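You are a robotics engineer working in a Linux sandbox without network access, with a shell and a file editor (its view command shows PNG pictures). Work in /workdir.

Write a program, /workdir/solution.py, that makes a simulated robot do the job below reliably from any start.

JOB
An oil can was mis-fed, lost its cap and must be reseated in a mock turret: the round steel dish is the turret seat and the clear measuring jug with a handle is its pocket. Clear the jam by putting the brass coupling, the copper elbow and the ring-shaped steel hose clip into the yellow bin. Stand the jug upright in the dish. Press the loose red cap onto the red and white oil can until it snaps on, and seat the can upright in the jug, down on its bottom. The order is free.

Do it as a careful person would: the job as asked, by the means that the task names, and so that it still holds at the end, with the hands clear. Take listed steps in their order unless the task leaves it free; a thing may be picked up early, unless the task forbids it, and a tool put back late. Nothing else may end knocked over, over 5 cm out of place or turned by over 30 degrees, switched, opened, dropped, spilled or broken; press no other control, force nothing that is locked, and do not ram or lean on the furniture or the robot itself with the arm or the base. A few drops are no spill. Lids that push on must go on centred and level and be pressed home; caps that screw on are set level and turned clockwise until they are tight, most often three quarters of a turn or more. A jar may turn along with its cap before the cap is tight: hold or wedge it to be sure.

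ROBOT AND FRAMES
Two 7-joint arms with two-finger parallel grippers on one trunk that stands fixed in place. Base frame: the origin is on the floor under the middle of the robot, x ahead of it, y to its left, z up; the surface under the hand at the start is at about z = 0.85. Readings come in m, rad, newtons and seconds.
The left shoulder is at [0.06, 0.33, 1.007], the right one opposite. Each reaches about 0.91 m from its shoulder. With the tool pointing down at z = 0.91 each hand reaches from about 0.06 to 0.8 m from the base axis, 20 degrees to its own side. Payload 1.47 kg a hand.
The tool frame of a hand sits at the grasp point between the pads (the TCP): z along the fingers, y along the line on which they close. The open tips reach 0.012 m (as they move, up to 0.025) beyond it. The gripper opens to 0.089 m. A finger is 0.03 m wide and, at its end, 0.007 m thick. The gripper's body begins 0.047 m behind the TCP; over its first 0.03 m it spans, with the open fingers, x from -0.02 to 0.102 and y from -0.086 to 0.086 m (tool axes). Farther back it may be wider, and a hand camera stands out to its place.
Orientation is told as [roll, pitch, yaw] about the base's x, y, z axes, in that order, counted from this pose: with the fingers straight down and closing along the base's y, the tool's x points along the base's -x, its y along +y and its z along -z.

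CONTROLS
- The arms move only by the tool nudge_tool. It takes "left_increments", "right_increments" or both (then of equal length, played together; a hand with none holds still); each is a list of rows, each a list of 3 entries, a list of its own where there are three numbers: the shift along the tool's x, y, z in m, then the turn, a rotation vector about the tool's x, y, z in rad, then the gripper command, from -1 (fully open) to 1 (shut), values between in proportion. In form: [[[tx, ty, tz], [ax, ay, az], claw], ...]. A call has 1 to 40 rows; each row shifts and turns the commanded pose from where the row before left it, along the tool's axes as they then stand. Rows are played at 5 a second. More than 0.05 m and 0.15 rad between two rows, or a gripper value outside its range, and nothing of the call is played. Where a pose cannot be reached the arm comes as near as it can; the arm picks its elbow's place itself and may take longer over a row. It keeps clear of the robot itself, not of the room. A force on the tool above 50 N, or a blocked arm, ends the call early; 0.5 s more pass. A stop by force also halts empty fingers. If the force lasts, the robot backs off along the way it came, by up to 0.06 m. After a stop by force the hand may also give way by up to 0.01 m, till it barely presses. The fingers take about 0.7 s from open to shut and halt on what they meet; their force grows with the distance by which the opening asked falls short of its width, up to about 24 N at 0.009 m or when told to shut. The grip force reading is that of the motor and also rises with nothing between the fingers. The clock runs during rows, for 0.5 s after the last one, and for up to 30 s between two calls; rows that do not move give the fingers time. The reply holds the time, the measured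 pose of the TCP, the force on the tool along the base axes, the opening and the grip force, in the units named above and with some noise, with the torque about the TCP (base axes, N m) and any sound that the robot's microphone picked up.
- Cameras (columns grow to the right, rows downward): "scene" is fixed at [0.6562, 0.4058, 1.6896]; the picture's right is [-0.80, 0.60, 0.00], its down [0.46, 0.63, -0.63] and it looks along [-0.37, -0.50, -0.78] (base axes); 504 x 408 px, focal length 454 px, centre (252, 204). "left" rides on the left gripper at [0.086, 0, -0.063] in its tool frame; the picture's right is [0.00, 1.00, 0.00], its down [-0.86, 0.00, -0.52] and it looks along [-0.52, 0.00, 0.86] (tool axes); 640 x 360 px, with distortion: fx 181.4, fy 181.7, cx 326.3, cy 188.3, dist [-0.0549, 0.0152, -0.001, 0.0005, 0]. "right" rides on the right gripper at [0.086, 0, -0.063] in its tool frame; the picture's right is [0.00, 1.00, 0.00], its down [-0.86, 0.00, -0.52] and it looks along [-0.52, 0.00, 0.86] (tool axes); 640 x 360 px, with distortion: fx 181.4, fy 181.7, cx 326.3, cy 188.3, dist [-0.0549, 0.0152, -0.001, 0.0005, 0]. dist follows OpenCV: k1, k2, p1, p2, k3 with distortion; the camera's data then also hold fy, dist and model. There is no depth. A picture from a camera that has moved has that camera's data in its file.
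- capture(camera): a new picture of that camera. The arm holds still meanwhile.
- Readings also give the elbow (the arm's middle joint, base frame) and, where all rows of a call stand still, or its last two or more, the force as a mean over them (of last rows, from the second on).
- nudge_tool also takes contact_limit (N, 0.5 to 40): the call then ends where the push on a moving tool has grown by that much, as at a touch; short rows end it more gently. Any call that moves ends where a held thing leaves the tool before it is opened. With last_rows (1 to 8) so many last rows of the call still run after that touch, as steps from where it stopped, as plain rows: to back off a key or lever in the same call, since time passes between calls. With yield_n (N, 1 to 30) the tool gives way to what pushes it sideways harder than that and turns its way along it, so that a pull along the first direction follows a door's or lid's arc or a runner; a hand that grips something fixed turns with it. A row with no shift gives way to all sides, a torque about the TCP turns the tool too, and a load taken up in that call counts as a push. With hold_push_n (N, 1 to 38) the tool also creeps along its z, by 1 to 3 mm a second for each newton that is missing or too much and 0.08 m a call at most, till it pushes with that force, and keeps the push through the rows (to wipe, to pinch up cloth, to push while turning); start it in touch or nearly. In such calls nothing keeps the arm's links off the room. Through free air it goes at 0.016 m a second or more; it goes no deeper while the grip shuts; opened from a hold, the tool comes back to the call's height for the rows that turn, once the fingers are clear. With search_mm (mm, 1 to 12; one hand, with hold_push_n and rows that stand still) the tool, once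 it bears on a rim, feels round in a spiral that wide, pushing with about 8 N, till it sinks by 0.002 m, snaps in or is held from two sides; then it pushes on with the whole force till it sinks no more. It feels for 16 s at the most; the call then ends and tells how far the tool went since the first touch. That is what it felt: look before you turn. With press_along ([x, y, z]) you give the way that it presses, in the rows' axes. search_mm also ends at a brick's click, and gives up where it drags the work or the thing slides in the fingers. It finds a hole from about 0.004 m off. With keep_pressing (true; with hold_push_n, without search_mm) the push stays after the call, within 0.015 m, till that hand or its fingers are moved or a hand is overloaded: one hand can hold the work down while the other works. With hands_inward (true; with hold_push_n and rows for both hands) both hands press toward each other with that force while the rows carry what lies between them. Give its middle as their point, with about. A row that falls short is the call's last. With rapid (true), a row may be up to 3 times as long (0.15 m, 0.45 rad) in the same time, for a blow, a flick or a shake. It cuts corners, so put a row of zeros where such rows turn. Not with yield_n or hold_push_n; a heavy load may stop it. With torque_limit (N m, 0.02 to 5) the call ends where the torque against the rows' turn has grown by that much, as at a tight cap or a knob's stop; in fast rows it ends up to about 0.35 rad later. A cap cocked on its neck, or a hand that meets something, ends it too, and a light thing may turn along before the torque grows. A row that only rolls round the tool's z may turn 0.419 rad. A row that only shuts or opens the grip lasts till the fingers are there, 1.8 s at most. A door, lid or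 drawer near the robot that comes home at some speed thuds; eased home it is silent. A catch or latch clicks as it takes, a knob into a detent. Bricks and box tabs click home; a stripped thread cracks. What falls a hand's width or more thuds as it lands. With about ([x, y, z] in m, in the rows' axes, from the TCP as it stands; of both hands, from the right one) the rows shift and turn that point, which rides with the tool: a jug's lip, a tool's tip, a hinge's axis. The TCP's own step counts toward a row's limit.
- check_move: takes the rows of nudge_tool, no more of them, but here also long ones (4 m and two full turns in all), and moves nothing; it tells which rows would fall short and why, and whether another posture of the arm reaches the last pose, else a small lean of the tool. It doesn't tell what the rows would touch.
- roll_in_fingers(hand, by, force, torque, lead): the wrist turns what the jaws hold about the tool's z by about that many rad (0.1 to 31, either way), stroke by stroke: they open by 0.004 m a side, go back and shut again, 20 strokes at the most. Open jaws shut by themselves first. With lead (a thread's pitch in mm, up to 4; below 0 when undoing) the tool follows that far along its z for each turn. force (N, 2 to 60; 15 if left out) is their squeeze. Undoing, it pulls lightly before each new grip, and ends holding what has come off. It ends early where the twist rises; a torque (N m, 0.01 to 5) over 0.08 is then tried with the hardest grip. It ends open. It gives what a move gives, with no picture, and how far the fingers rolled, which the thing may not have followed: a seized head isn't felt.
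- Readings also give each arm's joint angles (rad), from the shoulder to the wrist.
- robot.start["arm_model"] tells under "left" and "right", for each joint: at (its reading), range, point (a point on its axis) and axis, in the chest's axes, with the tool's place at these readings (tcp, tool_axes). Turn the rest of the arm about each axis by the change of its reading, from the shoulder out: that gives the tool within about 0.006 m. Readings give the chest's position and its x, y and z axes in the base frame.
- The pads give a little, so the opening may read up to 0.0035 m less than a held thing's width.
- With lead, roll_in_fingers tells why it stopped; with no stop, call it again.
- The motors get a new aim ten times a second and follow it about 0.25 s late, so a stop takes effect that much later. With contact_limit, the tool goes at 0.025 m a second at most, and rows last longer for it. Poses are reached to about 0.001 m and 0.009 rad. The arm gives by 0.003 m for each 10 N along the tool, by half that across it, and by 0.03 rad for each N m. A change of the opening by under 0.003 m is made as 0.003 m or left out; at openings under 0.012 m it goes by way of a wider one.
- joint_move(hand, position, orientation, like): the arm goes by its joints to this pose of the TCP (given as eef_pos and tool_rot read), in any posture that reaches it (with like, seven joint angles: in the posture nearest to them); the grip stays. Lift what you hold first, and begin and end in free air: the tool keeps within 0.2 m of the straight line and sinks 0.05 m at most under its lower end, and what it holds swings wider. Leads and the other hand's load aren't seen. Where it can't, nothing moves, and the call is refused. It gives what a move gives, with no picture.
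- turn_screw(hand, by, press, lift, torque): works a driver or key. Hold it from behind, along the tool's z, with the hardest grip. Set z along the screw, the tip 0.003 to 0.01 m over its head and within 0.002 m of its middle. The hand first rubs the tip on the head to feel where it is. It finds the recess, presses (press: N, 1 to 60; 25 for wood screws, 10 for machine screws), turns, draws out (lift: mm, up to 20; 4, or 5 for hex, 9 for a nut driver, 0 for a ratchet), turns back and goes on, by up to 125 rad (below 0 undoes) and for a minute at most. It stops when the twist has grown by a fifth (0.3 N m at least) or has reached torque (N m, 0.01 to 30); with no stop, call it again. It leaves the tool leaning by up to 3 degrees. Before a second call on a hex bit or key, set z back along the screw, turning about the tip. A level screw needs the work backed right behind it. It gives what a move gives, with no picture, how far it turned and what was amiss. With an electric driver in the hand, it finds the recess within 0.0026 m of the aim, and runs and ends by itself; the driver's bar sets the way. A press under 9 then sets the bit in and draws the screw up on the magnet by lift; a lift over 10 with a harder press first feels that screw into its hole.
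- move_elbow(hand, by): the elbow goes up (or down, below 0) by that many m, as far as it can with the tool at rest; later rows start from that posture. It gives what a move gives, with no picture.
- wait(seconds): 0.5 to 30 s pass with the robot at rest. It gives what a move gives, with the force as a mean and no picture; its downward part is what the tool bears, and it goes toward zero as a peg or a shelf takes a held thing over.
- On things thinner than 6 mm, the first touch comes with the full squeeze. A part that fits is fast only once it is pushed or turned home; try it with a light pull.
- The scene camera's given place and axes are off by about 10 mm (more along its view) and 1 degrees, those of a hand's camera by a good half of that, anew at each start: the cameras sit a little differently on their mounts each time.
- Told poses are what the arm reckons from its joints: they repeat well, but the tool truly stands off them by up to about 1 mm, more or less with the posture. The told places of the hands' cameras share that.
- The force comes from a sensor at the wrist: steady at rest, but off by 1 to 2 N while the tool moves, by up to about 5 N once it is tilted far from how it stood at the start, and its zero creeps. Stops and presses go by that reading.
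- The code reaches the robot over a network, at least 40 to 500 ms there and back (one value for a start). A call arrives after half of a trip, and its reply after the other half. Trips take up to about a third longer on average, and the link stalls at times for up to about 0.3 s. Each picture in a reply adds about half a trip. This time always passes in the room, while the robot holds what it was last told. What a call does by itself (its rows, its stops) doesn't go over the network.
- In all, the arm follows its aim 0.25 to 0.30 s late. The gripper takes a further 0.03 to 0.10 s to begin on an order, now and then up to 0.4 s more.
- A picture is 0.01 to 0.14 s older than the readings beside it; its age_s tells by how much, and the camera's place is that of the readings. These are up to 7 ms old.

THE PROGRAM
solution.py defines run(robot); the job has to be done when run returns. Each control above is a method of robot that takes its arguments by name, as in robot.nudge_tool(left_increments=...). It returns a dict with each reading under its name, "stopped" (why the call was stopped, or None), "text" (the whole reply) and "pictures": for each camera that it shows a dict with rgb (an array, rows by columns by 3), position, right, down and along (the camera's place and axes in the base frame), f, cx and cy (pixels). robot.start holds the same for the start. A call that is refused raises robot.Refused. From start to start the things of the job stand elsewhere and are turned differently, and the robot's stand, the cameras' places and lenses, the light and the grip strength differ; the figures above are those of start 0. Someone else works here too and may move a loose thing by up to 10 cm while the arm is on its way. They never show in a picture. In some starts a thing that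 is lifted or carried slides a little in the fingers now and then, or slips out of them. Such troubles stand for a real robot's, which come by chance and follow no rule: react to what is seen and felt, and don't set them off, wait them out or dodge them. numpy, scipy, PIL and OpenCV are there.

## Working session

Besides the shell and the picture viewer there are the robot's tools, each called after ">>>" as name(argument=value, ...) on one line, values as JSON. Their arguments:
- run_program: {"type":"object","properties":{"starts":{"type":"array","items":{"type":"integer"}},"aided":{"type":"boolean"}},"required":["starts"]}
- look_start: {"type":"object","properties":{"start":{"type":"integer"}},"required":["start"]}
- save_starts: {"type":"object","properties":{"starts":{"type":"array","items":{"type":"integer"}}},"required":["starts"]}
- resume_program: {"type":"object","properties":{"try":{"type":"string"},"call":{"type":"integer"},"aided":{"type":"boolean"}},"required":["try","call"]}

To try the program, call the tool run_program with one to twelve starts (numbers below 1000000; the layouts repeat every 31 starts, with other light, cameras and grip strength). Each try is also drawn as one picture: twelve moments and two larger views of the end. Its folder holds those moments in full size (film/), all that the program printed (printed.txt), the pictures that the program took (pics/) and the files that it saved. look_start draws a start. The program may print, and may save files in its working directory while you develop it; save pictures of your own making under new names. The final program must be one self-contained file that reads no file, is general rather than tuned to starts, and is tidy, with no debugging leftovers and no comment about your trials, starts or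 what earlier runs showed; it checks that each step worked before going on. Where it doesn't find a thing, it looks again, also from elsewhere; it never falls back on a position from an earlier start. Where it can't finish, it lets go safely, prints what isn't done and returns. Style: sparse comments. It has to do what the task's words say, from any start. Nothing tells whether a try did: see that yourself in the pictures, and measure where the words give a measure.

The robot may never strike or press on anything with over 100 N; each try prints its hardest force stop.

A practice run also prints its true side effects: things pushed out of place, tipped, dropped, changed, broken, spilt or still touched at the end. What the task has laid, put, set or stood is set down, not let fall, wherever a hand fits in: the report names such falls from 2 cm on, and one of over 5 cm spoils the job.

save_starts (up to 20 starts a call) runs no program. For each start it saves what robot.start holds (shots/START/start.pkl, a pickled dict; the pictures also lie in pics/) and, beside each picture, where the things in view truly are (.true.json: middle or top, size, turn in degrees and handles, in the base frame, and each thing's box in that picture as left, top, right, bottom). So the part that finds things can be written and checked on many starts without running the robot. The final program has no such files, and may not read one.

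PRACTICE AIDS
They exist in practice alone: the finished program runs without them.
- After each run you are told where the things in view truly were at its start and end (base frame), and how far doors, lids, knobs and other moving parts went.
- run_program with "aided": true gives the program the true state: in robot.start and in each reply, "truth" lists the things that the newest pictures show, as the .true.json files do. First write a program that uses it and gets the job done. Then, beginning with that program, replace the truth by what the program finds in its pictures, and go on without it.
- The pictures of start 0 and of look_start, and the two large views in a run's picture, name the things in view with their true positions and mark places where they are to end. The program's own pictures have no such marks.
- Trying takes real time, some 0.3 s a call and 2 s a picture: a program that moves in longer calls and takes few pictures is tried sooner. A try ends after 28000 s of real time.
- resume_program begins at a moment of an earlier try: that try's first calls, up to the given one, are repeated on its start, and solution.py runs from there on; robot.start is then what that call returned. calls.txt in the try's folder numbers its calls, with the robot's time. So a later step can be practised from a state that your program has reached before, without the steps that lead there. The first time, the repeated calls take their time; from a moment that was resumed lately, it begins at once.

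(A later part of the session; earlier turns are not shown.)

>>> run_program(starts=[1037,1038,1039,1040,1041,1042,1043,1044,1045,1046,1047,1048])

```text
start 1037: the program ran to its end; ended at 285 s after 139 calls; force stops 0; side effects: none; picture: runs/034_start1037/film.png
truly, at the start (base frame, m): fluxed brass coupling middle [0.587, -0.284, 0.878], turned 52.0 degrees; parts bin middle [0.57, -0.463, 0.912], turned 90.0 degrees; copper elbow middle [0.541, -0.248, 0.876], turned 52.0 degrees; hose clip middle [0.753, -0.392, 0.856], turned -114.0 degrees; measuring jug middle [0.476, 0.066, 0.922], turned -88.0 degrees; steel parts dish middle [0.563, -0.265, 0.871], turned 52.0 degrees; penetrating oil can middle [0.708, -0.003, 0.931], turned 69.0 degrees; lid middle [0.51, -0.1, 0.873], turned 0.0 degrees
truly, at the end (base frame, m): fluxed brass coupling middle [0.604, -0.44, 0.867], turned 90.0 degrees; parts bin middle [0.57, -0.463, 0.912], turned 90.0 degrees; copper elbow middle [0.607, -0.5, 0.866], turned 4.0 degrees; hose clip middle [0.647, -0.445, 0.86], turned 27.0 degrees; measuring jug middle [0.562, -0.28, 0.936], turned -88.0 degrees; steel parts dish middle [0.563, -0.265, 0.871], turned 52.0 degrees; penetrating oil can middle [0.566, -0.265, 0.949], turned 68.0 degrees; lid middle [0.566, -0.265, 1.021], turned 90.0 degrees; copper pipe offcut middle [0.552, -0.438, 0.862], turned 3.0 degrees; copper pipe offcut middle [0.54, -0.47, 0.862], turned 0.0 degrees; copper pipe offcut middle [0.552, -0.49, 0.862], turned -2.0 degrees; washing-up liquid middle [0.82, -0.06, 0.962], turned -90.0 degrees
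truly, parts that move: kitchen scale tare button slides from 0 (shut) to 2 (open) mm: -0 at the start, -0 to -0 on the way, -0 at the end
Done.

start 1038: the program ran to its end; ended at 307 s after 134 calls; force stops 0; side effects: none; picture: runs/034_start1038/film.png
truly, at the start (base frame, m): fluxed brass coupling middle [0.361, -0.3, 0.878], turned -17.0 degrees; parts bin middle [0.377, -0.556, 0.912], turned -170.0 degrees; copper elbow middle [0.378, -0.244, 0.876], turned -17.0 degrees; hose clip middle [0.566, -0.289, 0.856], turned -150.0 degrees; measuring jug middle [0.458, 0.155, 0.922], turned -57.0 degrees; steel parts dish middle [0.37, -0.271, 0.871], turned -17.0 degrees; penetrating oil can middle [0.559, -0.036, 0.931], turned 149.0 degrees; lid middle [0.36, -0.05, 0.873], turned 0.0 degrees
truly, at the end (base frame, m): fluxed brass coupling middle [0.397, -0.503, 0.875], turned 10.0 degrees; parts bin middle [0.377, -0.556, 0.912], turned -170.0 degrees; copper elbow middle [0.347, -0.523, 0.866], turned -86.0 degrees; hose clip middle [0.404, -0.502, 0.861], turned -87.0 degrees; measuring jug middle [0.379, -0.282, 0.936], turned -57.0 degrees; steel parts dish middle [0.37, -0.271, 0.871], turned -17.0 degrees; penetrating oil can middle [0.37, -0.271, 0.949], turned 149.0 degrees; lid middle [0.37, -0.271, 1.021], turned 26.0 degrees; kitchen scale tare button middle [0.384, 0.375, 0.869], slid to -0.0 (shut 0.0, open 0.002); kitchen scale middle [0.47, 0.43, 0.859], turned -90.0 degrees
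truly, parts that move: kitchen scale tare button slides from 0 (shut) to 2 (open) mm: -0 at the start, -0 to -0 on the way, -0 at the end
Done.

start 1039: the program ran to its end; ended at 332 s after 141 calls; force stops 0; side effects: none; picture: runs/034_start1039/film.png
truly, at the start (base frame, m): fluxed brass coupling middle [0.369, -0.321, 0.878], turned 2.0 degrees; parts bin middle [0.335, -0.49, 0.912], turned 90.0 degrees; copper elbow middle [0.367, -0.263, 0.876], turned 2.0 degrees; hose clip middle [0.505, -0.231, 0.856], turned 135.0 degrees; measuring jug middle [0.285, 0.131, 0.922], turned -79.0 degrees; steel parts dish middle [0.368, -0.291, 0.871], turned 2.0 degrees; penetrating oil can middle [0.598, -0.298, 0.931], turned -23.0 degrees; washing-up liquid middle [0.62, -0.06, 0.962], turned -90.0 degrees; copper pipe offcut middle [0.317, -0.465, 0.862], turned 3.0 degrees; copper pipe offcut middle [0.305, -0.497, 0.862], turned 0.0 degrees; copper pipe offcut middle [0.317, -0.517, 0.862], turned -3.0 degrees; lid middle [0.31, -0.1, 0.873], turned 0.0 degrees; funnel middle [0.64, 0.14, 0.912], turned 30.0 degrees; lab beaker middle [0.663, -0.2, 0.897], turned 0.0 degrees
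truly, at the end (base frame, m): fluxed brass coupling middle [0.377, -0.465, 0.873], turned 89.0 degrees; parts bin middle [0.335, -0.49, 0.912], turned 90.0 degrees; copper elbow middle [0.373, -0.527, 0.866], turned 3.0 degrees; hose clip middle [0.383, -0.452, 0.861], turned 76.0 degrees; measuring jug middle [0.369, -0.305, 0.936], turned -79.0 degrees; steel parts dish middle [0.368, -0.291, 0.871], turned 2.0 degrees; penetrating oil can middle [0.365, -0.287, 0.949], turned -22.0 degrees; lid middle [0.365, -0.287, 1.021], turned 2.0 degrees; copper pipe offcut middle [0.305, -0.497, 0.862], turned 0.0 degrees; copper pipe offcut middle [0.316, -0.517, 0.862], turned -2.0 degrees; kitchen scale tare button middle [0.334, 0.325, 0.869], slid to -0.0 (shut 0.0, open 0.002); kitchen scale middle [0.42, 0.38, 0.859], turned -90.0 degrees; lab beaker middle [0.663, -0.2, 0.897], turned 0.0 degrees; washing-up liquid middle [0.62, -0.06, 0.962], turned -90.0 degrees; parts bin middle [0.525, -0.66, 0.912], turned -90.0 degrees
truly, parts that move: kitchen scale tare button slides from 0 (shut) to 2 (open) mm: -0 at the start, -0 to -0 on the way, -0 at the end
Done.

start 1040: the program ran to its end; ended at 327 s after 152 calls; force stops 0; side effects: none; picture: runs/034_start1040/film.png
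truly, at the start (base frame, m): fluxed brass coupling middle [0.401, -0.307, 0.878], turned -84.0 degrees; parts bin middle [0.419, -0.49, 0.912], turned 90.0 degrees; copper elbow middle [0.459, -0.301, 0.876], turned -84.0 degrees; hose clip middle [0.582, -0.339, 0.856], turned 49.0 degrees; measuring jug middle [0.548, 0.018, 0.922], turned 79.0 degrees; steel parts dish middle [0.431, -0.304, 0.871], turned -84.0 degrees; penetrating oil can middle [0.578, -0.153, 0.931], turned 114.0 degrees; lid middle [0.41, -0.1, 0.873], turned 0.0 degrees
truly, at the end (base frame, m): fluxed brass coupling middle [0.467, -0.466, 0.873], turned -94.0 degrees; parts bin middle [0.419, -0.49, 0.912], turned 90.0 degrees; copper elbow middle [0.466, -0.524, 0.866], turned -180.0 degrees; hose clip middle [0.469, -0.449, 0.86], turned 169.0 degrees; measuring jug middle [0.436, -0.292, 0.936], turned 79.0 degrees; steel parts dish middle [0.431, -0.304, 0.871], turned -84.0 degrees; penetrating oil can middle [0.431, -0.304, 0.949], turned 114.0 degrees; lid middle [0.431, -0.304, 1.021], turned -1.0 degrees; copper pipe offcut middle [0.383, -0.496, 0.862], turned -1.0 degrees; copper pipe offcut middle [0.395, -0.518, 0.862], turned -3.0 degrees; kitchen scale tare button middle [0.434, 0.325, 0.869], slid to -0.0 (shut 0.0, open 0.002)
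truly, parts that move: kitchen scale tare button slides from 0 (shut) to 2 (open) mm: -0 at the start, -0 to -0 on the way, -0 at the end
clear coupling: the fingers did not get all the way down
Done.

start 1041: the program ran to its end; ended at 317 s after 157 calls; force stops 0; side effects: none; picture: runs/034_start1041/film.png
truly, at the start (base frame, m): fluxed brass coupling middle [0.339, -0.246, 0.878], turned -94.0 degrees; parts bin middle [0.372, -0.44, 0.912], turned 90.0 degrees; copper elbow middle [0.397, -0.25, 0.876], turned -94.0 degrees; hose clip middle [0.553, -0.155, 0.856], turned -2.0 degrees; measuring jug middle [0.339, 0.189, 0.922], turned 142.0 degrees; steel parts dish middle [0.369, -0.248, 0.871], turned -94.0 degrees; penetrating oil can middle [0.536, -0.035, 0.931], turned 121.0 degrees; lid middle [0.36, -0.05, 0.873], turned 0.0 degrees; copper pipe offcut middle [0.354, -0.415, 0.862], turned 3.0 degrees; copper pipe offcut middle [0.342, -0.447, 0.862], turned 0.0 degrees; washing-up liquid middle [0.67, -0.01, 0.962], turned -90.0 degrees; copper pipe offcut middle [0.354, -0.467, 0.862], turned -3.0 degrees; kitchen scale tare button middle [0.384, 0.375, 0.869], slid to -0.0 (shut 0.0, open 0.002); funnel middle [0.69, 0.19, 0.912], turned 30.0 degrees
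truly, at the end (base frame, m): fluxed brass coupling middle [0.396, -0.464, 0.876], turned 83.0 degrees; parts bin middle [0.372, -0.44, 0.912], turned 90.0 degrees; copper elbow middle [0.421, -0.402, 0.866], turned 5.0 degrees; hose clip middle [0.419, -0.469, 0.86], turned -17.0 degrees; measuring jug middle [0.359, -0.242, 0.936], turned 141.0 degrees; steel parts dish middle [0.369, -0.248, 0.871], turned -94.0 degrees; penetrating oil can middle [0.368, -0.254, 0.949], turned 122.0 degrees; lid middle [0.368, -0.254, 1.021], turned 0.0 degrees; copper pipe offcut middle [0.351, -0.415, 0.862], turned 2.0 degrees; copper pipe offcut middle [0.337, -0.445, 0.862], turned 0.0 degrees; copper pipe offcut middle [0.35, -0.466, 0.862], turned -2.0 degrees; kitchen scale tare button middle [0.384, 0.375, 0.869], slid to -0.0 (shut 0.0, open 0.002); kitchen scale middle [0.47, 0.43, 0.859], turned -90.0 degrees
truly, parts that move: kitchen scale tare button slides from 0 (shut) to 2 (open) mm: -0 at the start, -0 to -0 on the way, -0 at the end
stand jug: the jug did not come along
Done.

start 1042: the program ran to its end; ended at 308 s after 140 calls; force stops 0; side effects: none; picture: runs/034_start1042/film.png
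truly, at the start (base frame, m): fluxed brass coupling middle [0.314, -0.252, 0.878], turned -144.0 degrees; parts bin middle [0.42, -0.505, 0.912], turned 90.0 degrees; copper elbow middle [0.349, -0.299, 0.876], turned -144.0 degrees; hose clip middle [0.499, -0.326, 0.856], turned -8.0 degrees; measuring jug middle [0.312, 0.092, 0.922], turned -97.0 degrees; steel parts dish middle [0.332, -0.276, 0.871], turned -144.0 degrees; penetrating oil can middle [0.632, -0.2, 0.931], turned 60.0 degrees; lid middle [0.36, -0.05, 0.873], turned 0.0 degrees; copper pipe offcut middle [0.402, -0.48, 0.862], turned 3.0 degrees
truly, at the end (base frame, m): fluxed brass coupling middle [0.471, -0.477, 0.875], turned -89.0 degrees; parts bin middle [0.42, -0.505, 0.912], turned 90.0 degrees; copper elbow middle [0.46, -0.538, 0.866], turned -172.0 degrees; hose clip middle [0.468, -0.469, 0.86], turned -5.0 degrees; measuring jug middle [0.33, -0.29, 0.936], turned -96.0 degrees; steel parts dish middle [0.332, -0.276, 0.871], turned -143.0 degrees; penetrating oil can middle [0.335, -0.273, 0.949], turned 60.0 degrees; lid middle [0.335, -0.273, 1.021], turned 0.0 degrees; copper pipe offcut middle [0.402, -0.48, 0.862], turned 3.0 degrees; copper pipe offcut middle [0.39, -0.512, 0.862], turned 0.0 degrees; copper pipe offcut middle [0.398, -0.533, 0.862], turned -3.0 degrees; kitchen scale tare button middle [0.384, 0.375, 0.869], slid to -0.0 (shut 0.0, open 0.002); kitchen scale middle [0.47, 0.43, 0.859], turned -90.0 degrees
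truly, parts that move: kitchen scale tare button slides from 0 (shut) to 2 (open) mm: -0 at the start, -0 to -0 on the way, -0 at the end
Done.

start 1043: the program ran to its end; ended at 313 s after 143 calls; force stops 0; side effects: none; picture: runs/034_start1043/film.png
truly, at the start (base frame, m): fluxed brass coupling middle [0.352, -0.177, 0.878], turned -91.0 degrees; parts bin middle [0.322, -0.397, 0.912], turned 7.0 degrees; copper elbow middle [0.41, -0.179, 0.876], turned -91.0 degrees; hose clip middle [0.45, -0.353, 0.856], turned 166.0 degrees; measuring jug middle [0.478, 0.152, 0.922], turned -103.0 degrees; steel parts dish middle [0.382, -0.178, 0.871], turned -91.0 degrees; penetrating oil can middle [0.595, -0.119, 0.931], turned -34.0 degrees; lid middle [0.36, -0.05, 0.873], turned 0.0 degrees
truly, at the end (base frame, m): fluxed brass coupling middle [0.354, -0.439, 0.869], turned -169.0 degrees; parts bin middle [0.322, -0.397, 0.912], turned 7.0 degrees; copper elbow middle [0.295, -0.449, 0.866], turned 99.0 degrees; hose clip middle [0.355, -0.469, 0.861], turned -87.0 degrees; measuring jug middle [0.386, -0.193, 0.936], turned -75.0 degrees; steel parts dish middle [0.382, -0.178, 0.871], turned -91.0 degrees; penetrating oil can middle [0.385, -0.182, 0.949], turned -34.0 degrees; lid middle [0.385, -0.182, 1.021], turned 16.0 degrees; copper pipe offcut middle [0.311, -0.364, 0.862], turned -83.0 degrees; copper pipe offcut middle [0.344, -0.376, 0.862], turned -80.0 degrees; copper pipe offcut middle [0.292, -0.379, 0.862], turned -85.0 degrees; kitchen scale tare button middle [0.384, 0.375, 0.869], slid to -0.0 (shut 0.0, open 0.002); kitchen scale middle [0.47, 0.43, 0.859], turned -90.0 degrees; washing-up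 liquid middle [0.67, -0.01, 0.962], turned -90.0 degrees
truly, parts that move: kitchen scale tare button slides from 0 (shut) to 2 (open) mm: -0 at the start, -0 to -0 on the way, -0 at the end
Done.

start 1044: the program ran to its end; ended at 298 s after 132 calls; force stops 0; side effects: none; picture: runs/034_start1044/film.png
truly, at the start (base frame, m): fluxed brass coupling middle [0.39, -0.238, 0.878], turned 0.0 degrees; parts bin middle [0.372, -0.463, 0.912], turned -173.0 degrees; copper elbow middle [0.39, -0.18, 0.876], turned 0.0 degrees; hose clip middle [0.546, -0.27, 0.856], turned 129.0 degrees; measuring jug middle [0.436, 0.148, 0.922], turned 165.0 degrees; steel parts dish middle [0.39, -0.208, 0.871], turned 0.0 degrees; penetrating oil can middle [0.498, -0.021, 0.931], turned 19.0 degrees; lid middle [0.36, -0.05, 0.873], turned 0.0 degrees; washing-up liquid middle [0.67, -0.01, 0.962], turned -90.0 degrees; funnel middle [0.69, 0.19, 0.912], turned 30.0 degrees; kitchen scale tare button middle [0.384, 0.375, 0.869], slid to -0.0 (shut 0.0, open 0.002)
truly, at the end (base frame, m): fluxed brass coupling middle [0.402, -0.42, 0.879], turned 5.0 degrees; parts bin middle [0.372, -0.463, 0.912], turned -174.0 degrees; copper elbow middle [0.338, -0.436, 0.866], turned -66.0 degrees; hose clip middle [0.396, -0.413, 0.86], turned 101.0 degrees; measuring jug middle [0.377, -0.206, 0.936], turned 163.0 degrees; steel parts dish middle [0.39, -0.208, 0.871], turned 0.0 degrees; penetrating oil can middle [0.389, -0.212, 0.949], turned 20.0 degrees; lid middle [0.389, -0.212, 1.021], turned 1.0 degrees; kitchen scale tare button middle [0.384, 0.375, 0.869], slid to -0.0 (shut 0.0, open 0.002); kitchen scale middle [0.47,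 0.43, 0.859], turned -90.0 degrees; copper pipe offcut middle [0.402, -0.48, 0.862], turned 94.0 degrees; copper pipe offcut middle [0.349, -0.486, 0.862], turned 102.0 degrees; washing-up liquid middle [0.67, -0.01, 0.962], turned -90.0 degrees; copper pipe offcut middle [0.382, -0.495, 0.862], turned 96.0 degrees
truly, parts that move: kitchen scale tare button slides from 0 (shut) to 2 (open) mm: -0 at the start, -0 to -0 on the way, -0 at the end
Done.

start 1045: the program ran to its end; ended at 284 s after 136 calls; force stops 0; side effects: none; picture: runs/034_start1045/film.png
truly, at the start (base frame, m): fluxed brass coupling middle [0.391, -0.239, 0.878], turned 54.0 degrees; parts bin middle [0.42, -0.511, 0.912], turned 90.0 degrees; copper elbow middle [0.344, -0.205, 0.876], turned 54.0 degrees; hose clip middle [0.556, -0.261, 0.856], turned 29.0 degrees; measuring jug middle [0.433, 0.073, 0.922], turned 179.0 degrees; steel parts dish middle [0.367, -0.221, 0.871], turned 54.0 degrees; penetrating oil can middle [0.567, -0.377, 0.931], turned 15.0 degrees; lid middle [0.36, -0.05, 0.873], turned 0.0 degrees; washing-up liquid middle [0.67, -0.01, 0.962], turned -90.0 degrees
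truly, at the end (base frame, m): fluxed brass coupling middle [0.47, -0.538, 0.873], turned -90.0 degrees; parts bin middle [0.42, -0.511, 0.912], turned 90.0 degrees; copper elbow middle [0.467, -0.483, 0.866], turned 167.0 degrees; hose clip middle [0.469, -0.554, 0.86], turned -5.0 degrees; measuring jug middle [0.354, -0.221, 0.936], turned 178.0 degrees; steel parts dish middle [0.367, -0.221, 0.871], turned 54.0 degrees; penetrating oil can middle [0.367, -0.221, 0.949], turned 14.0 degrees; lid middle [0.367, -0.221, 1.021], turned 0.0 degrees; kitchen scale tare button middle [0.384, 0.375, 0.869], slid to -0.0 (shut 0.0, open 0.002); kitchen scale middle [0.47, 0.43, 0.859], turned -90.0 degrees; copper pipe offcut middle [0.399, -0.538, 0.862], turned -4.0 degrees
truly, parts that move: kitchen scale tare button slides from 0 (shut) to 2 (open) mm: -0 at the start, -0 to -0 on the way, -0 at the end
Done.

start 1046: the program ran to its end; ended at 313 s after 135 calls; force stops 0; side effects: none; picture: runs/034_start1046/film.png
truly, at the start (base frame, m): fluxed brass coupling middle [0.326, -0.174, 0.878], turned -165.0 degrees; parts bin middle [0.369, -0.44, 0.912], turned 90.0 degrees; copper elbow middle [0.341, -0.23, 0.876], turned -165.0 degrees; hose clip middle [0.473, -0.251, 0.856], turned -52.0 degrees; measuring jug middle [0.389, 0.212, 0.922], turned -42.0 degrees; steel parts dish middle [0.334, -0.203, 0.871], turned -165.0 degrees; penetrating oil can middle [0.564, -0.064, 0.931], turned 174.0 degrees; lid middle [0.36, -0.05, 0.873], turned 0.0 degrees; copper pipe offcut middle [0.351, -0.415, 0.862], turned 3.0 degrees; copper pipe offcut middle [0.339, -0.447, 0.862], turned 0.0 degrees; washing-up liquid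 middle [0.67, -0.01, 0.962], turned -90.0 degrees; copper pipe offcut middle [0.351, -0.467, 0.862], turned -3.0 degrees; kitchen scale tare button middle [0.384, 0.375, 0.869], slid to -0.0 (shut 0.0, open 0.002); funnel middle [0.69, 0.19, 0.912], turned 30.0 degrees
truly, at the end (base frame, m): fluxed brass coupling middle [0.417, -0.413, 0.875], turned -89.0 degrees; parts bin middle [0.369, -0.44, 0.912], turned 90.0 degrees; copper elbow middle [0.418, -0.47, 0.866], turned -177.0 degrees; hose clip middle [0.418, -0.405, 0.86], turned 3.0 degrees; measuring jug middle [0.347, -0.213, 0.936], turned -43.0 degrees; steel parts dish middle [0.334, -0.203, 0.871], turned -165.0 degrees; penetrating oil can middle [0.34, -0.204, 0.949], turned 175.0 degrees; lid middle [0.34, -0.204, 1.021], turned 30.0 degrees; kitchen scale tare button middle [0.384, 0.375, 0.869], slid to -0.0 (shut 0.0, open 0.002); copper pipe offcut middle [0.334, -0.446, 0.862], turned -1.0 degrees; copper pipe offcut middle [0.346, -0.468, 0.862], turned -2.0 degrees; kitchen scale middle [0.47, 0.43, 0.859], turned -90.0 degrees
truly, parts that move: kitchen scale tare button slides from 0 (shut) to 2 (open) mm: -0 at the start, -0 to -0 on the way, -0 at the end
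Done.

start 1047: the program ran to its end; ended at 292 s after 145 calls; force stops 0; side effects: none; picture: runs/034_start1047/film.png
truly, at the start (base frame, m): fluxed brass coupling middle [0.34, -0.277, 0.878], turned 0.0 degrees; parts bin middle [0.37, -0.437, 0.912], turned 90.0 degrees; copper elbow middle [0.34, -0.219, 0.876], turned 0.0 degrees; hose clip middle [0.498, -0.272, 0.856], turned 3.0 degrees; measuring jug middle [0.314, 0.06, 0.922], turned 39.0 degrees; steel parts dish middle [0.34, -0.247, 0.871], turned 0.0 degrees; penetrating oil can middle [0.601, -0.243, 0.931], turned -83.0 degrees; lid middle [0.31, -0.1, 0.873], turned 0.0 degrees; washing-up liquid middle [0.62, -0.06, 0.962], turned -90.0 degrees; copper pipe offcut middle [0.352, -0.412, 0.862], turned 3.0 degrees; copper pipe offcut middle [0.34, -0.444, 0.862], turned 0.0 degrees; copper pipe offcut middle [0.352, -0.464, 0.862], turned -3.0 degrees
truly, at the end (base frame, m): fluxed brass coupling middle [0.398, -0.381, 0.871], turned 0.0 degrees; parts bin middle [0.37, -0.437, 0.912], turned 90.0 degrees; copper elbow middle [0.409, -0.476, 0.866], turned 4.0 degrees; hose clip middle [0.4, -0.416, 0.86], turned -15.0 degrees; measuring jug middle [0.351, -0.238, 0.936], turned 39.0 degrees; steel parts dish middle [0.34, -0.247, 0.871], turned 0.0 degrees; penetrating oil can middle [0.341, -0.246, 0.949], turned -83.0 degrees; lid middle [0.341, -0.246, 1.021], turned 1.0 degrees; copper pipe offcut middle [0.34, -0.445, 0.862], turned -1.0 degrees; copper pipe offcut middle [0.352, -0.464, 0.862], turned -2.0 degrees; kitchen scale tare button middle [0.334, 0.325, 0.869], slid to -0.0 (shut 0.0, open 0.002); kitchen scale middle [0.42, 0.38,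 0.859], turned -90.0 degrees
truly, parts that move: kitchen scale tare button slides from 0 (shut) to 2 (open) mm: -0 at the start, -0 to -0 on the way, -0 at the end
clear clip: the clip has moved
Done.

start 1048: the program ran to its end; ended at 287 s after 136 calls; force stops 0; side effects: none; picture: runs/034_start1048/film.png
truly, at the start (base frame, m): fluxed brass coupling middle [0.413, -0.308, 0.878], turned -93.0 degrees; parts bin middle [0.381, -0.585, 0.912], turned 8.0 degrees; copper elbow middle [0.471, -0.312, 0.876], turned -93.0 degrees; hose clip middle [0.591, -0.441, 0.856], turned 38.0 degrees; measuring jug middle [0.479, 0.08, 0.922], turned -52.0 degrees; steel parts dish middle [0.443, -0.31, 0.871], turned -93.0 degrees; penetrating oil can middle [0.606, -0.18, 0.931], turned 40.0 degrees; washing-up liquid middle [0.67, -0.01, 0.962], turned -90.0 degrees; lid middle [0.36, -0.05, 0.873], turned 0.0 degrees; funnel middle [0.69, 0.19, 0.912], turned 30.0 degrees; lab beaker middle [0.748, -0.22, 0.897], turned 0.0 degrees
truly, at the end (base frame, m): fluxed brass coupling middle [0.362, -0.636, 0.877], turned -173.0 degrees; parts bin middle [0.381, -0.585, 0.912], turned 8.0 degrees; copper elbow middle [0.418, -0.619, 0.866], turned -77.0 degrees; hose clip middle [0.348, -0.639, 0.86], turned -86.0 degrees; measuring jug middle [0.45, -0.322, 0.936], turned -52.0 degrees; steel parts dish middle [0.443, -0.31, 0.871], turned -93.0 degrees; penetrating oil can middle [0.441, -0.312, 0.949], turned 40.0 degrees; lid middle [0.441, -0.312, 1.021], turned 0.0 degrees; kitchen scale tare button middle [0.384, 0.375, 0.869], slid to -0.0 (shut 0.0, open 0.002); copper pipe offcut middle [0.37, -0.556, 0.862], turned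 -82.0 degrees; copper pipe offcut middle [0.403, -0.559, 0.862], turned -81.0 degrees; kitchen scale middle [0.47, 0.43, 0.859], turned -90.0 degrees; copper pipe offcut middle [0.351, -0.567, 0.862], turned -86.0 degrees; washing-up liquid middle [0.67, -0.01, 0.962], turned -90.0 degrees; lab beaker middle [0.748, -0.22, 0.897], turned 0.0 degrees
truly, parts that move: kitchen scale tare button slides from 0 (shut) to 2 (open) mm: -0 at the start, -0 to -0 on the way, -0 at the end
Done.
```

```bash
cd /workdir; cat dev/chk.py; ls runs/034_start1040
```

```text
import numpy as np
# start: bin(x,y,yaw), coupling, elbow, clip, jug(x,y,z,yaw), dish, can, lid  (copied from the run report)
R={
1012:((.322,-.397,7),(.351,-.424,.867),(.296,-.448,.866),(.356,-.465,.86),(.371,-.19,.936,-134),(.382,-.178),(.38,-.176,.949),(.38,-.176,1.021)),
1013:((.372,-.463,-173),(.407,-.437,.873),(.339,-.434,.866),(.396,-.41,.861),(.376,-.205,.936,164),(.39,-.208),(.388,-.21,.949),(.388,-.21,1.021)),
1014:((.42,-.511,90),(.466,-.536,.878),(.465,-.485,.866),(.468,-.539,.86),(.351,-.22,.936,179),(.367,-.221),(.365,-.222,.949),(.365,-.222,1.021)),
1015:((.369,-.44,90),(.418,-.413,.875),(.417,-.47,.866),(.419,-.406,.86),(.341,-.213,.936,-40),(.334,-.203),(.33,-.205,.949),(.33,-.205,1.021)),
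1016:((.37,-.437,90),(.399,-.4,.873),(.41,-.469,.866),(.419,-.397,.86),(.353,-.239,.936,39),(.34,-.247),(.341,-.248,.949),(.341,-.248,1.021)),
1017:((.381,-.585,8),(.409,-.596,.867),(.35,-.637,.866),(.42,-.632,.86),(.449,-.322,.936,-51),(.443,-.31),(.44,-.312,.949),(.44,-.312,1.021)),
1019:((.37,-.49,90),(.412,-.469,.874),(.395,-.524,.867),(.416,-.456,.86),(.362,-.266,.936,-171),(.379,-.263),(.38,-.265,.949),(.38,-.265,1.021)),
1020:((.297,-.491,167),(.289,-.434,.868),(.342,-.447,.877),(.34,-.448,.86),(.328,-.235,.936,150),(.34,-.243),(.341,-.24,.949),(.341,-.24,1.021)),
1021:((.396,-.454,95),(.417,-.417,.873),(.446,-.48,.866),(.443,-.424,.861),(.458,-.192,.936,-47),(.448,-.181),(.448,-.181,.949),(.448,-.181,1.021)),
1022:((.372,-.44,90),(.42,-.419,.878),(.4,-.476,.866),(.419,-.413,.86),(.356,-.251,.936,148),(.37,-.259),(.369,-.259,.949),(.369,-.259,1.021)),
1023:((.42,-.51,90),(.448,-.463,.873),(.468,-.544,.867),(.466,-.48,.861),(.348,-.33,.936,-25),(.335,-.324),(.336,-.326,.949),(.336,-.326,1.021)),
1024:((.302,-.349,-175),(.279,-.304,.868),(.339,-.299,.876),(.333,-.296,.86),(.341,-.12,.936,10),(.327,-.121),(.326,-.122,.949),(.326,-.122,1.021)),
}
u=lambda a:np.array([np.cos(np.radians(a)),np.sin(np.radians(a))])
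for s,(b,*P,j,d,c,l) in R.items():
    m=[min(.1165-abs((np.array(p[:2])-b[:2])@u(b[2]-90)),.074-abs((np.array(p[:2])-b[:2])@u(b[2]))) for p in P]
    jc=np.array(j[:2])-.0143*u(j[3])
    print(s,'mm inside bin wall',[int(1000*x) for x in m],'jug off dish %.1f'%(1000*np.linalg.norm(jc-d)),'can off jug %.1f'%(1000*np.linalg.norm(jc-c[:2])),'jug up %.0f can up %.0f cap over can %.0f'%(1000*(j[2]-.922),1000*(c[2]-.931),1000*(l[2]-c[2])))
calls.txt
film
film.png
pics
printed.txt
solution.py
```

View /workdir/runs/034_start1040/film.png

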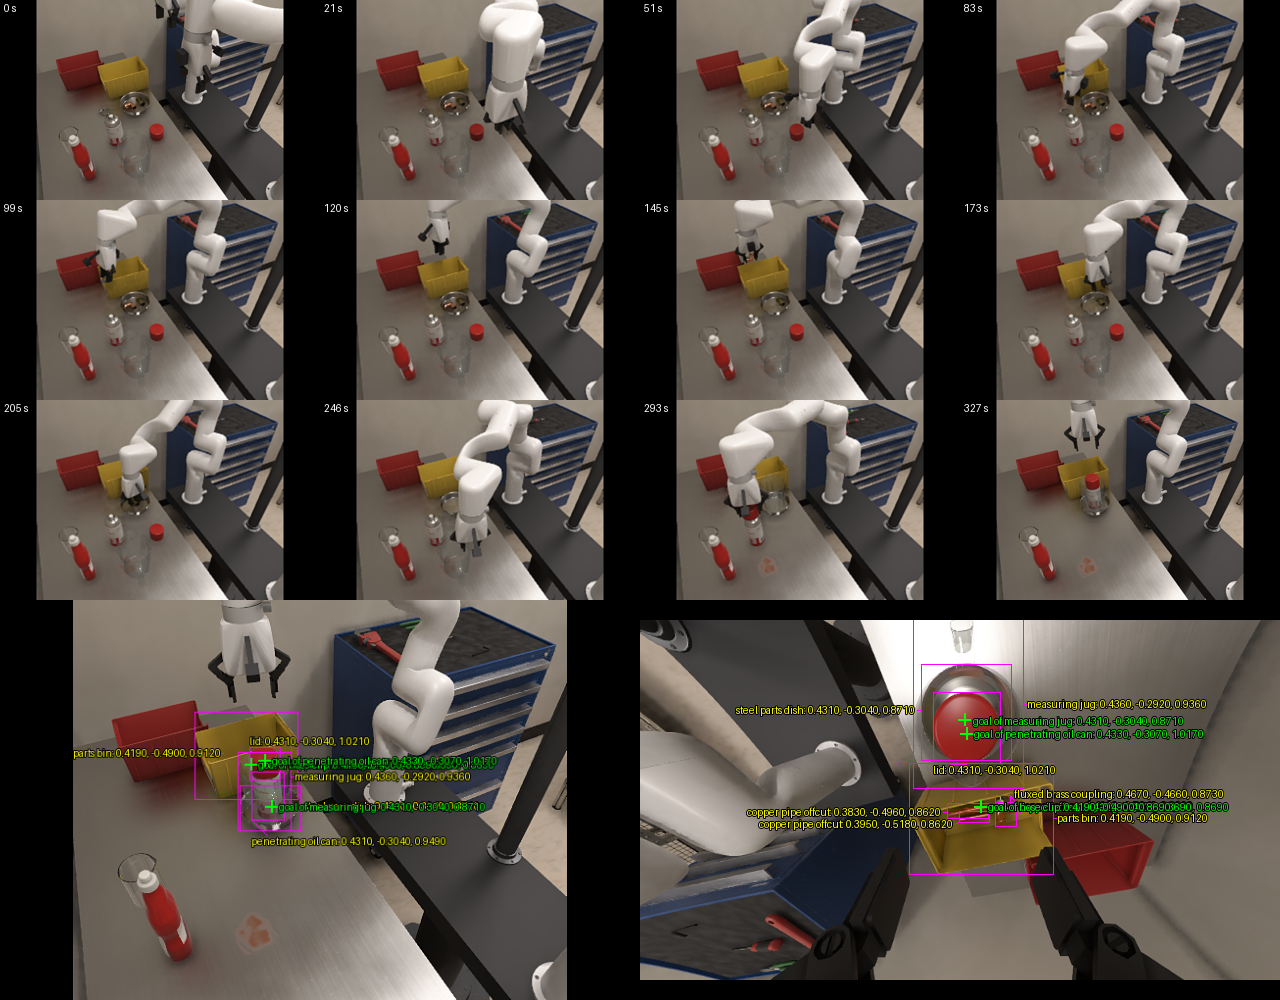

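```bash
cd /workdir/dev; python - <<'E'
s=open('chk.py').read()
a,b=s.index('R={'),s.index('u=lambda')
R='''R={
1037:((.57,-.463,90),(.604,-.44,.867),(.607,-.5,.866),(.647,-.445,.86),(.562,-.28,.936,-88),(.563,-.265),(.566,-.265,.949),(.566,-.265,1.021)),
1038:((.377,-.556,-170),(.397,-.503,.875),(.347,-.523,.866),(.404,-.502,.861),(.379,-.282,.936,-57),(.37,-.271),(.37,-.271,.949),(.37,-.271,1.021)),
1039:((.335,-.49,90),(.377,-.465,.873),(.373,-.527,.866),(.383,-.452,.861),(.369,-.305,.936,-79),(.368,-.291),(.365,-.287,.949),(.365,-.287,1.021)),
1040:((.419,-.49,90),(.467,-.466,.873),(.466,-.524,.866),(.469,-.449,.86),(.436,-.292,.936,79),(.431,-.304),(.431,-.304,.949),(.431,-.304,1.021)),
1041:((.372,-.44,90),(.396,-.464,.876),(.421,-.402,.866),(.419,-.469,.86),(.359,-.242,.936,141),(.369,-.248),(.368,-.254,.949),(.368,-.254,1.021)),
1042:((.42,-.505,90),(.471,-.477,.875),(.46,-.538,.866),(.468,-.469,.86),(.33,-.29,.936,-96),(.332,-.276),(.335,-.273,.949),(.335,-.273,1.021)),
1043:((.322,-.397,7),(.354,-.439,.869),(.295,-.449,.866),(.355,-.469,.861),(.386,-.193,.936,-75),(.382,-.178),(.385,-.182,.949),(.385,-.182,1.021)),
1044:((.372,-.463,-174),(.402,-.42,.879),(.338,-.436,.866),(.396,-.413,.86),(.377,-.206,.936,163),(.39,-.208),(.389,-.212,.949),(.389,-.212,1.021)),
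1045:((.42,-.511,90),(.47,-.538,.873),(.467,-.483,.866),(.469,-.554,.86),(.354,-.221,.936,178),(.367,-.221),(.367,-.221,.949),(.367,-.221,1.021)),
1046:((.369,-.44,90),(.417,-.413,.875),(.418,-.47,.866),(.418,-.405,.86),(.347,-.213,.936,-43),(.334,-.203),(.34,-.204,.949),(.34,-.204,1.021)),
1047:((.37,-.437,90),(.398,-.381,.871),(.409,-.476,.866),(.4,-.416,.86),(.351,-.238,.936,39),(.34,-.247),(.341,-.246,.949),(.341,-.246,1.021)),
1048:((.381,-.585,8),(.362,-.636,.877),(.418,-.619,.866),(.348,-.639,.86),(.45,-.322,.936,-52),(.443,-.31),(.441,-.312,.949),(.441,-.312,1.021)),
}
'''
exec(s[:a]+R+s[b:])
E
cmp ../solution.py solution_v5.py && echo same
```

```text
1037 mm inside bin wall [50, 37, 39] jug off dish 1.7 can off jug 4.6 jug up 14 can up 18 cap over can 72
1038 mm inside bin wall [45, 50, 38] jug off dish 1.6 can off jug 1.6 jug up 14 can up 18 cap over can 72
1039 mm inside bin wall [49, 36, 36] jug off dish 1.7 can off jug 4.2 jug up 14 can up 18 cap over can 72
1040 mm inside bin wall [50, 39, 33] jug off dish 3.1 can off jug 3.1 jug up 14 can up 18 cap over can 72
1041 mm inside bin wall [49, 36, 45] jug off dish 3.2 can off jug 3.7 jug up 14 can up 18 cap over can 72
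1042 mm inside bin wall [45, 40, 37] jug off dish 0.6 can off jug 4.5 jug up 14 can up 18 cap over can 72
1043 mm inside bin wall [47, 40, 41] jug off dish 1.2 can off jug 3.9 jug up 14 can up 18 cap over can 72
1044 mm inside bin wall [39, 43, 44] jug off dish 2.3 can off jug 2.5 jug up 14 can up 18 cap over can 72
1045 mm inside bin wall [46, 45, 30] jug off dish 1.4 can off jug 1.4 jug up 14 can up 18 cap over can 72
1046 mm inside bin wall [46, 44, 39] jug off dish 2.6 can off jug 3.5 jug up 14 can up 18 cap over can 72
1047 mm inside bin wall [18, 35, 52] jug off dish 0.1 can off jug 1.5 jug up 14 can up 18 cap over can 72
1048 mm inside bin wall [48, 42, 33] jug off dish 1.9 can off jug 1.3 jug up 14 can up 18 cap over can 72
same
```

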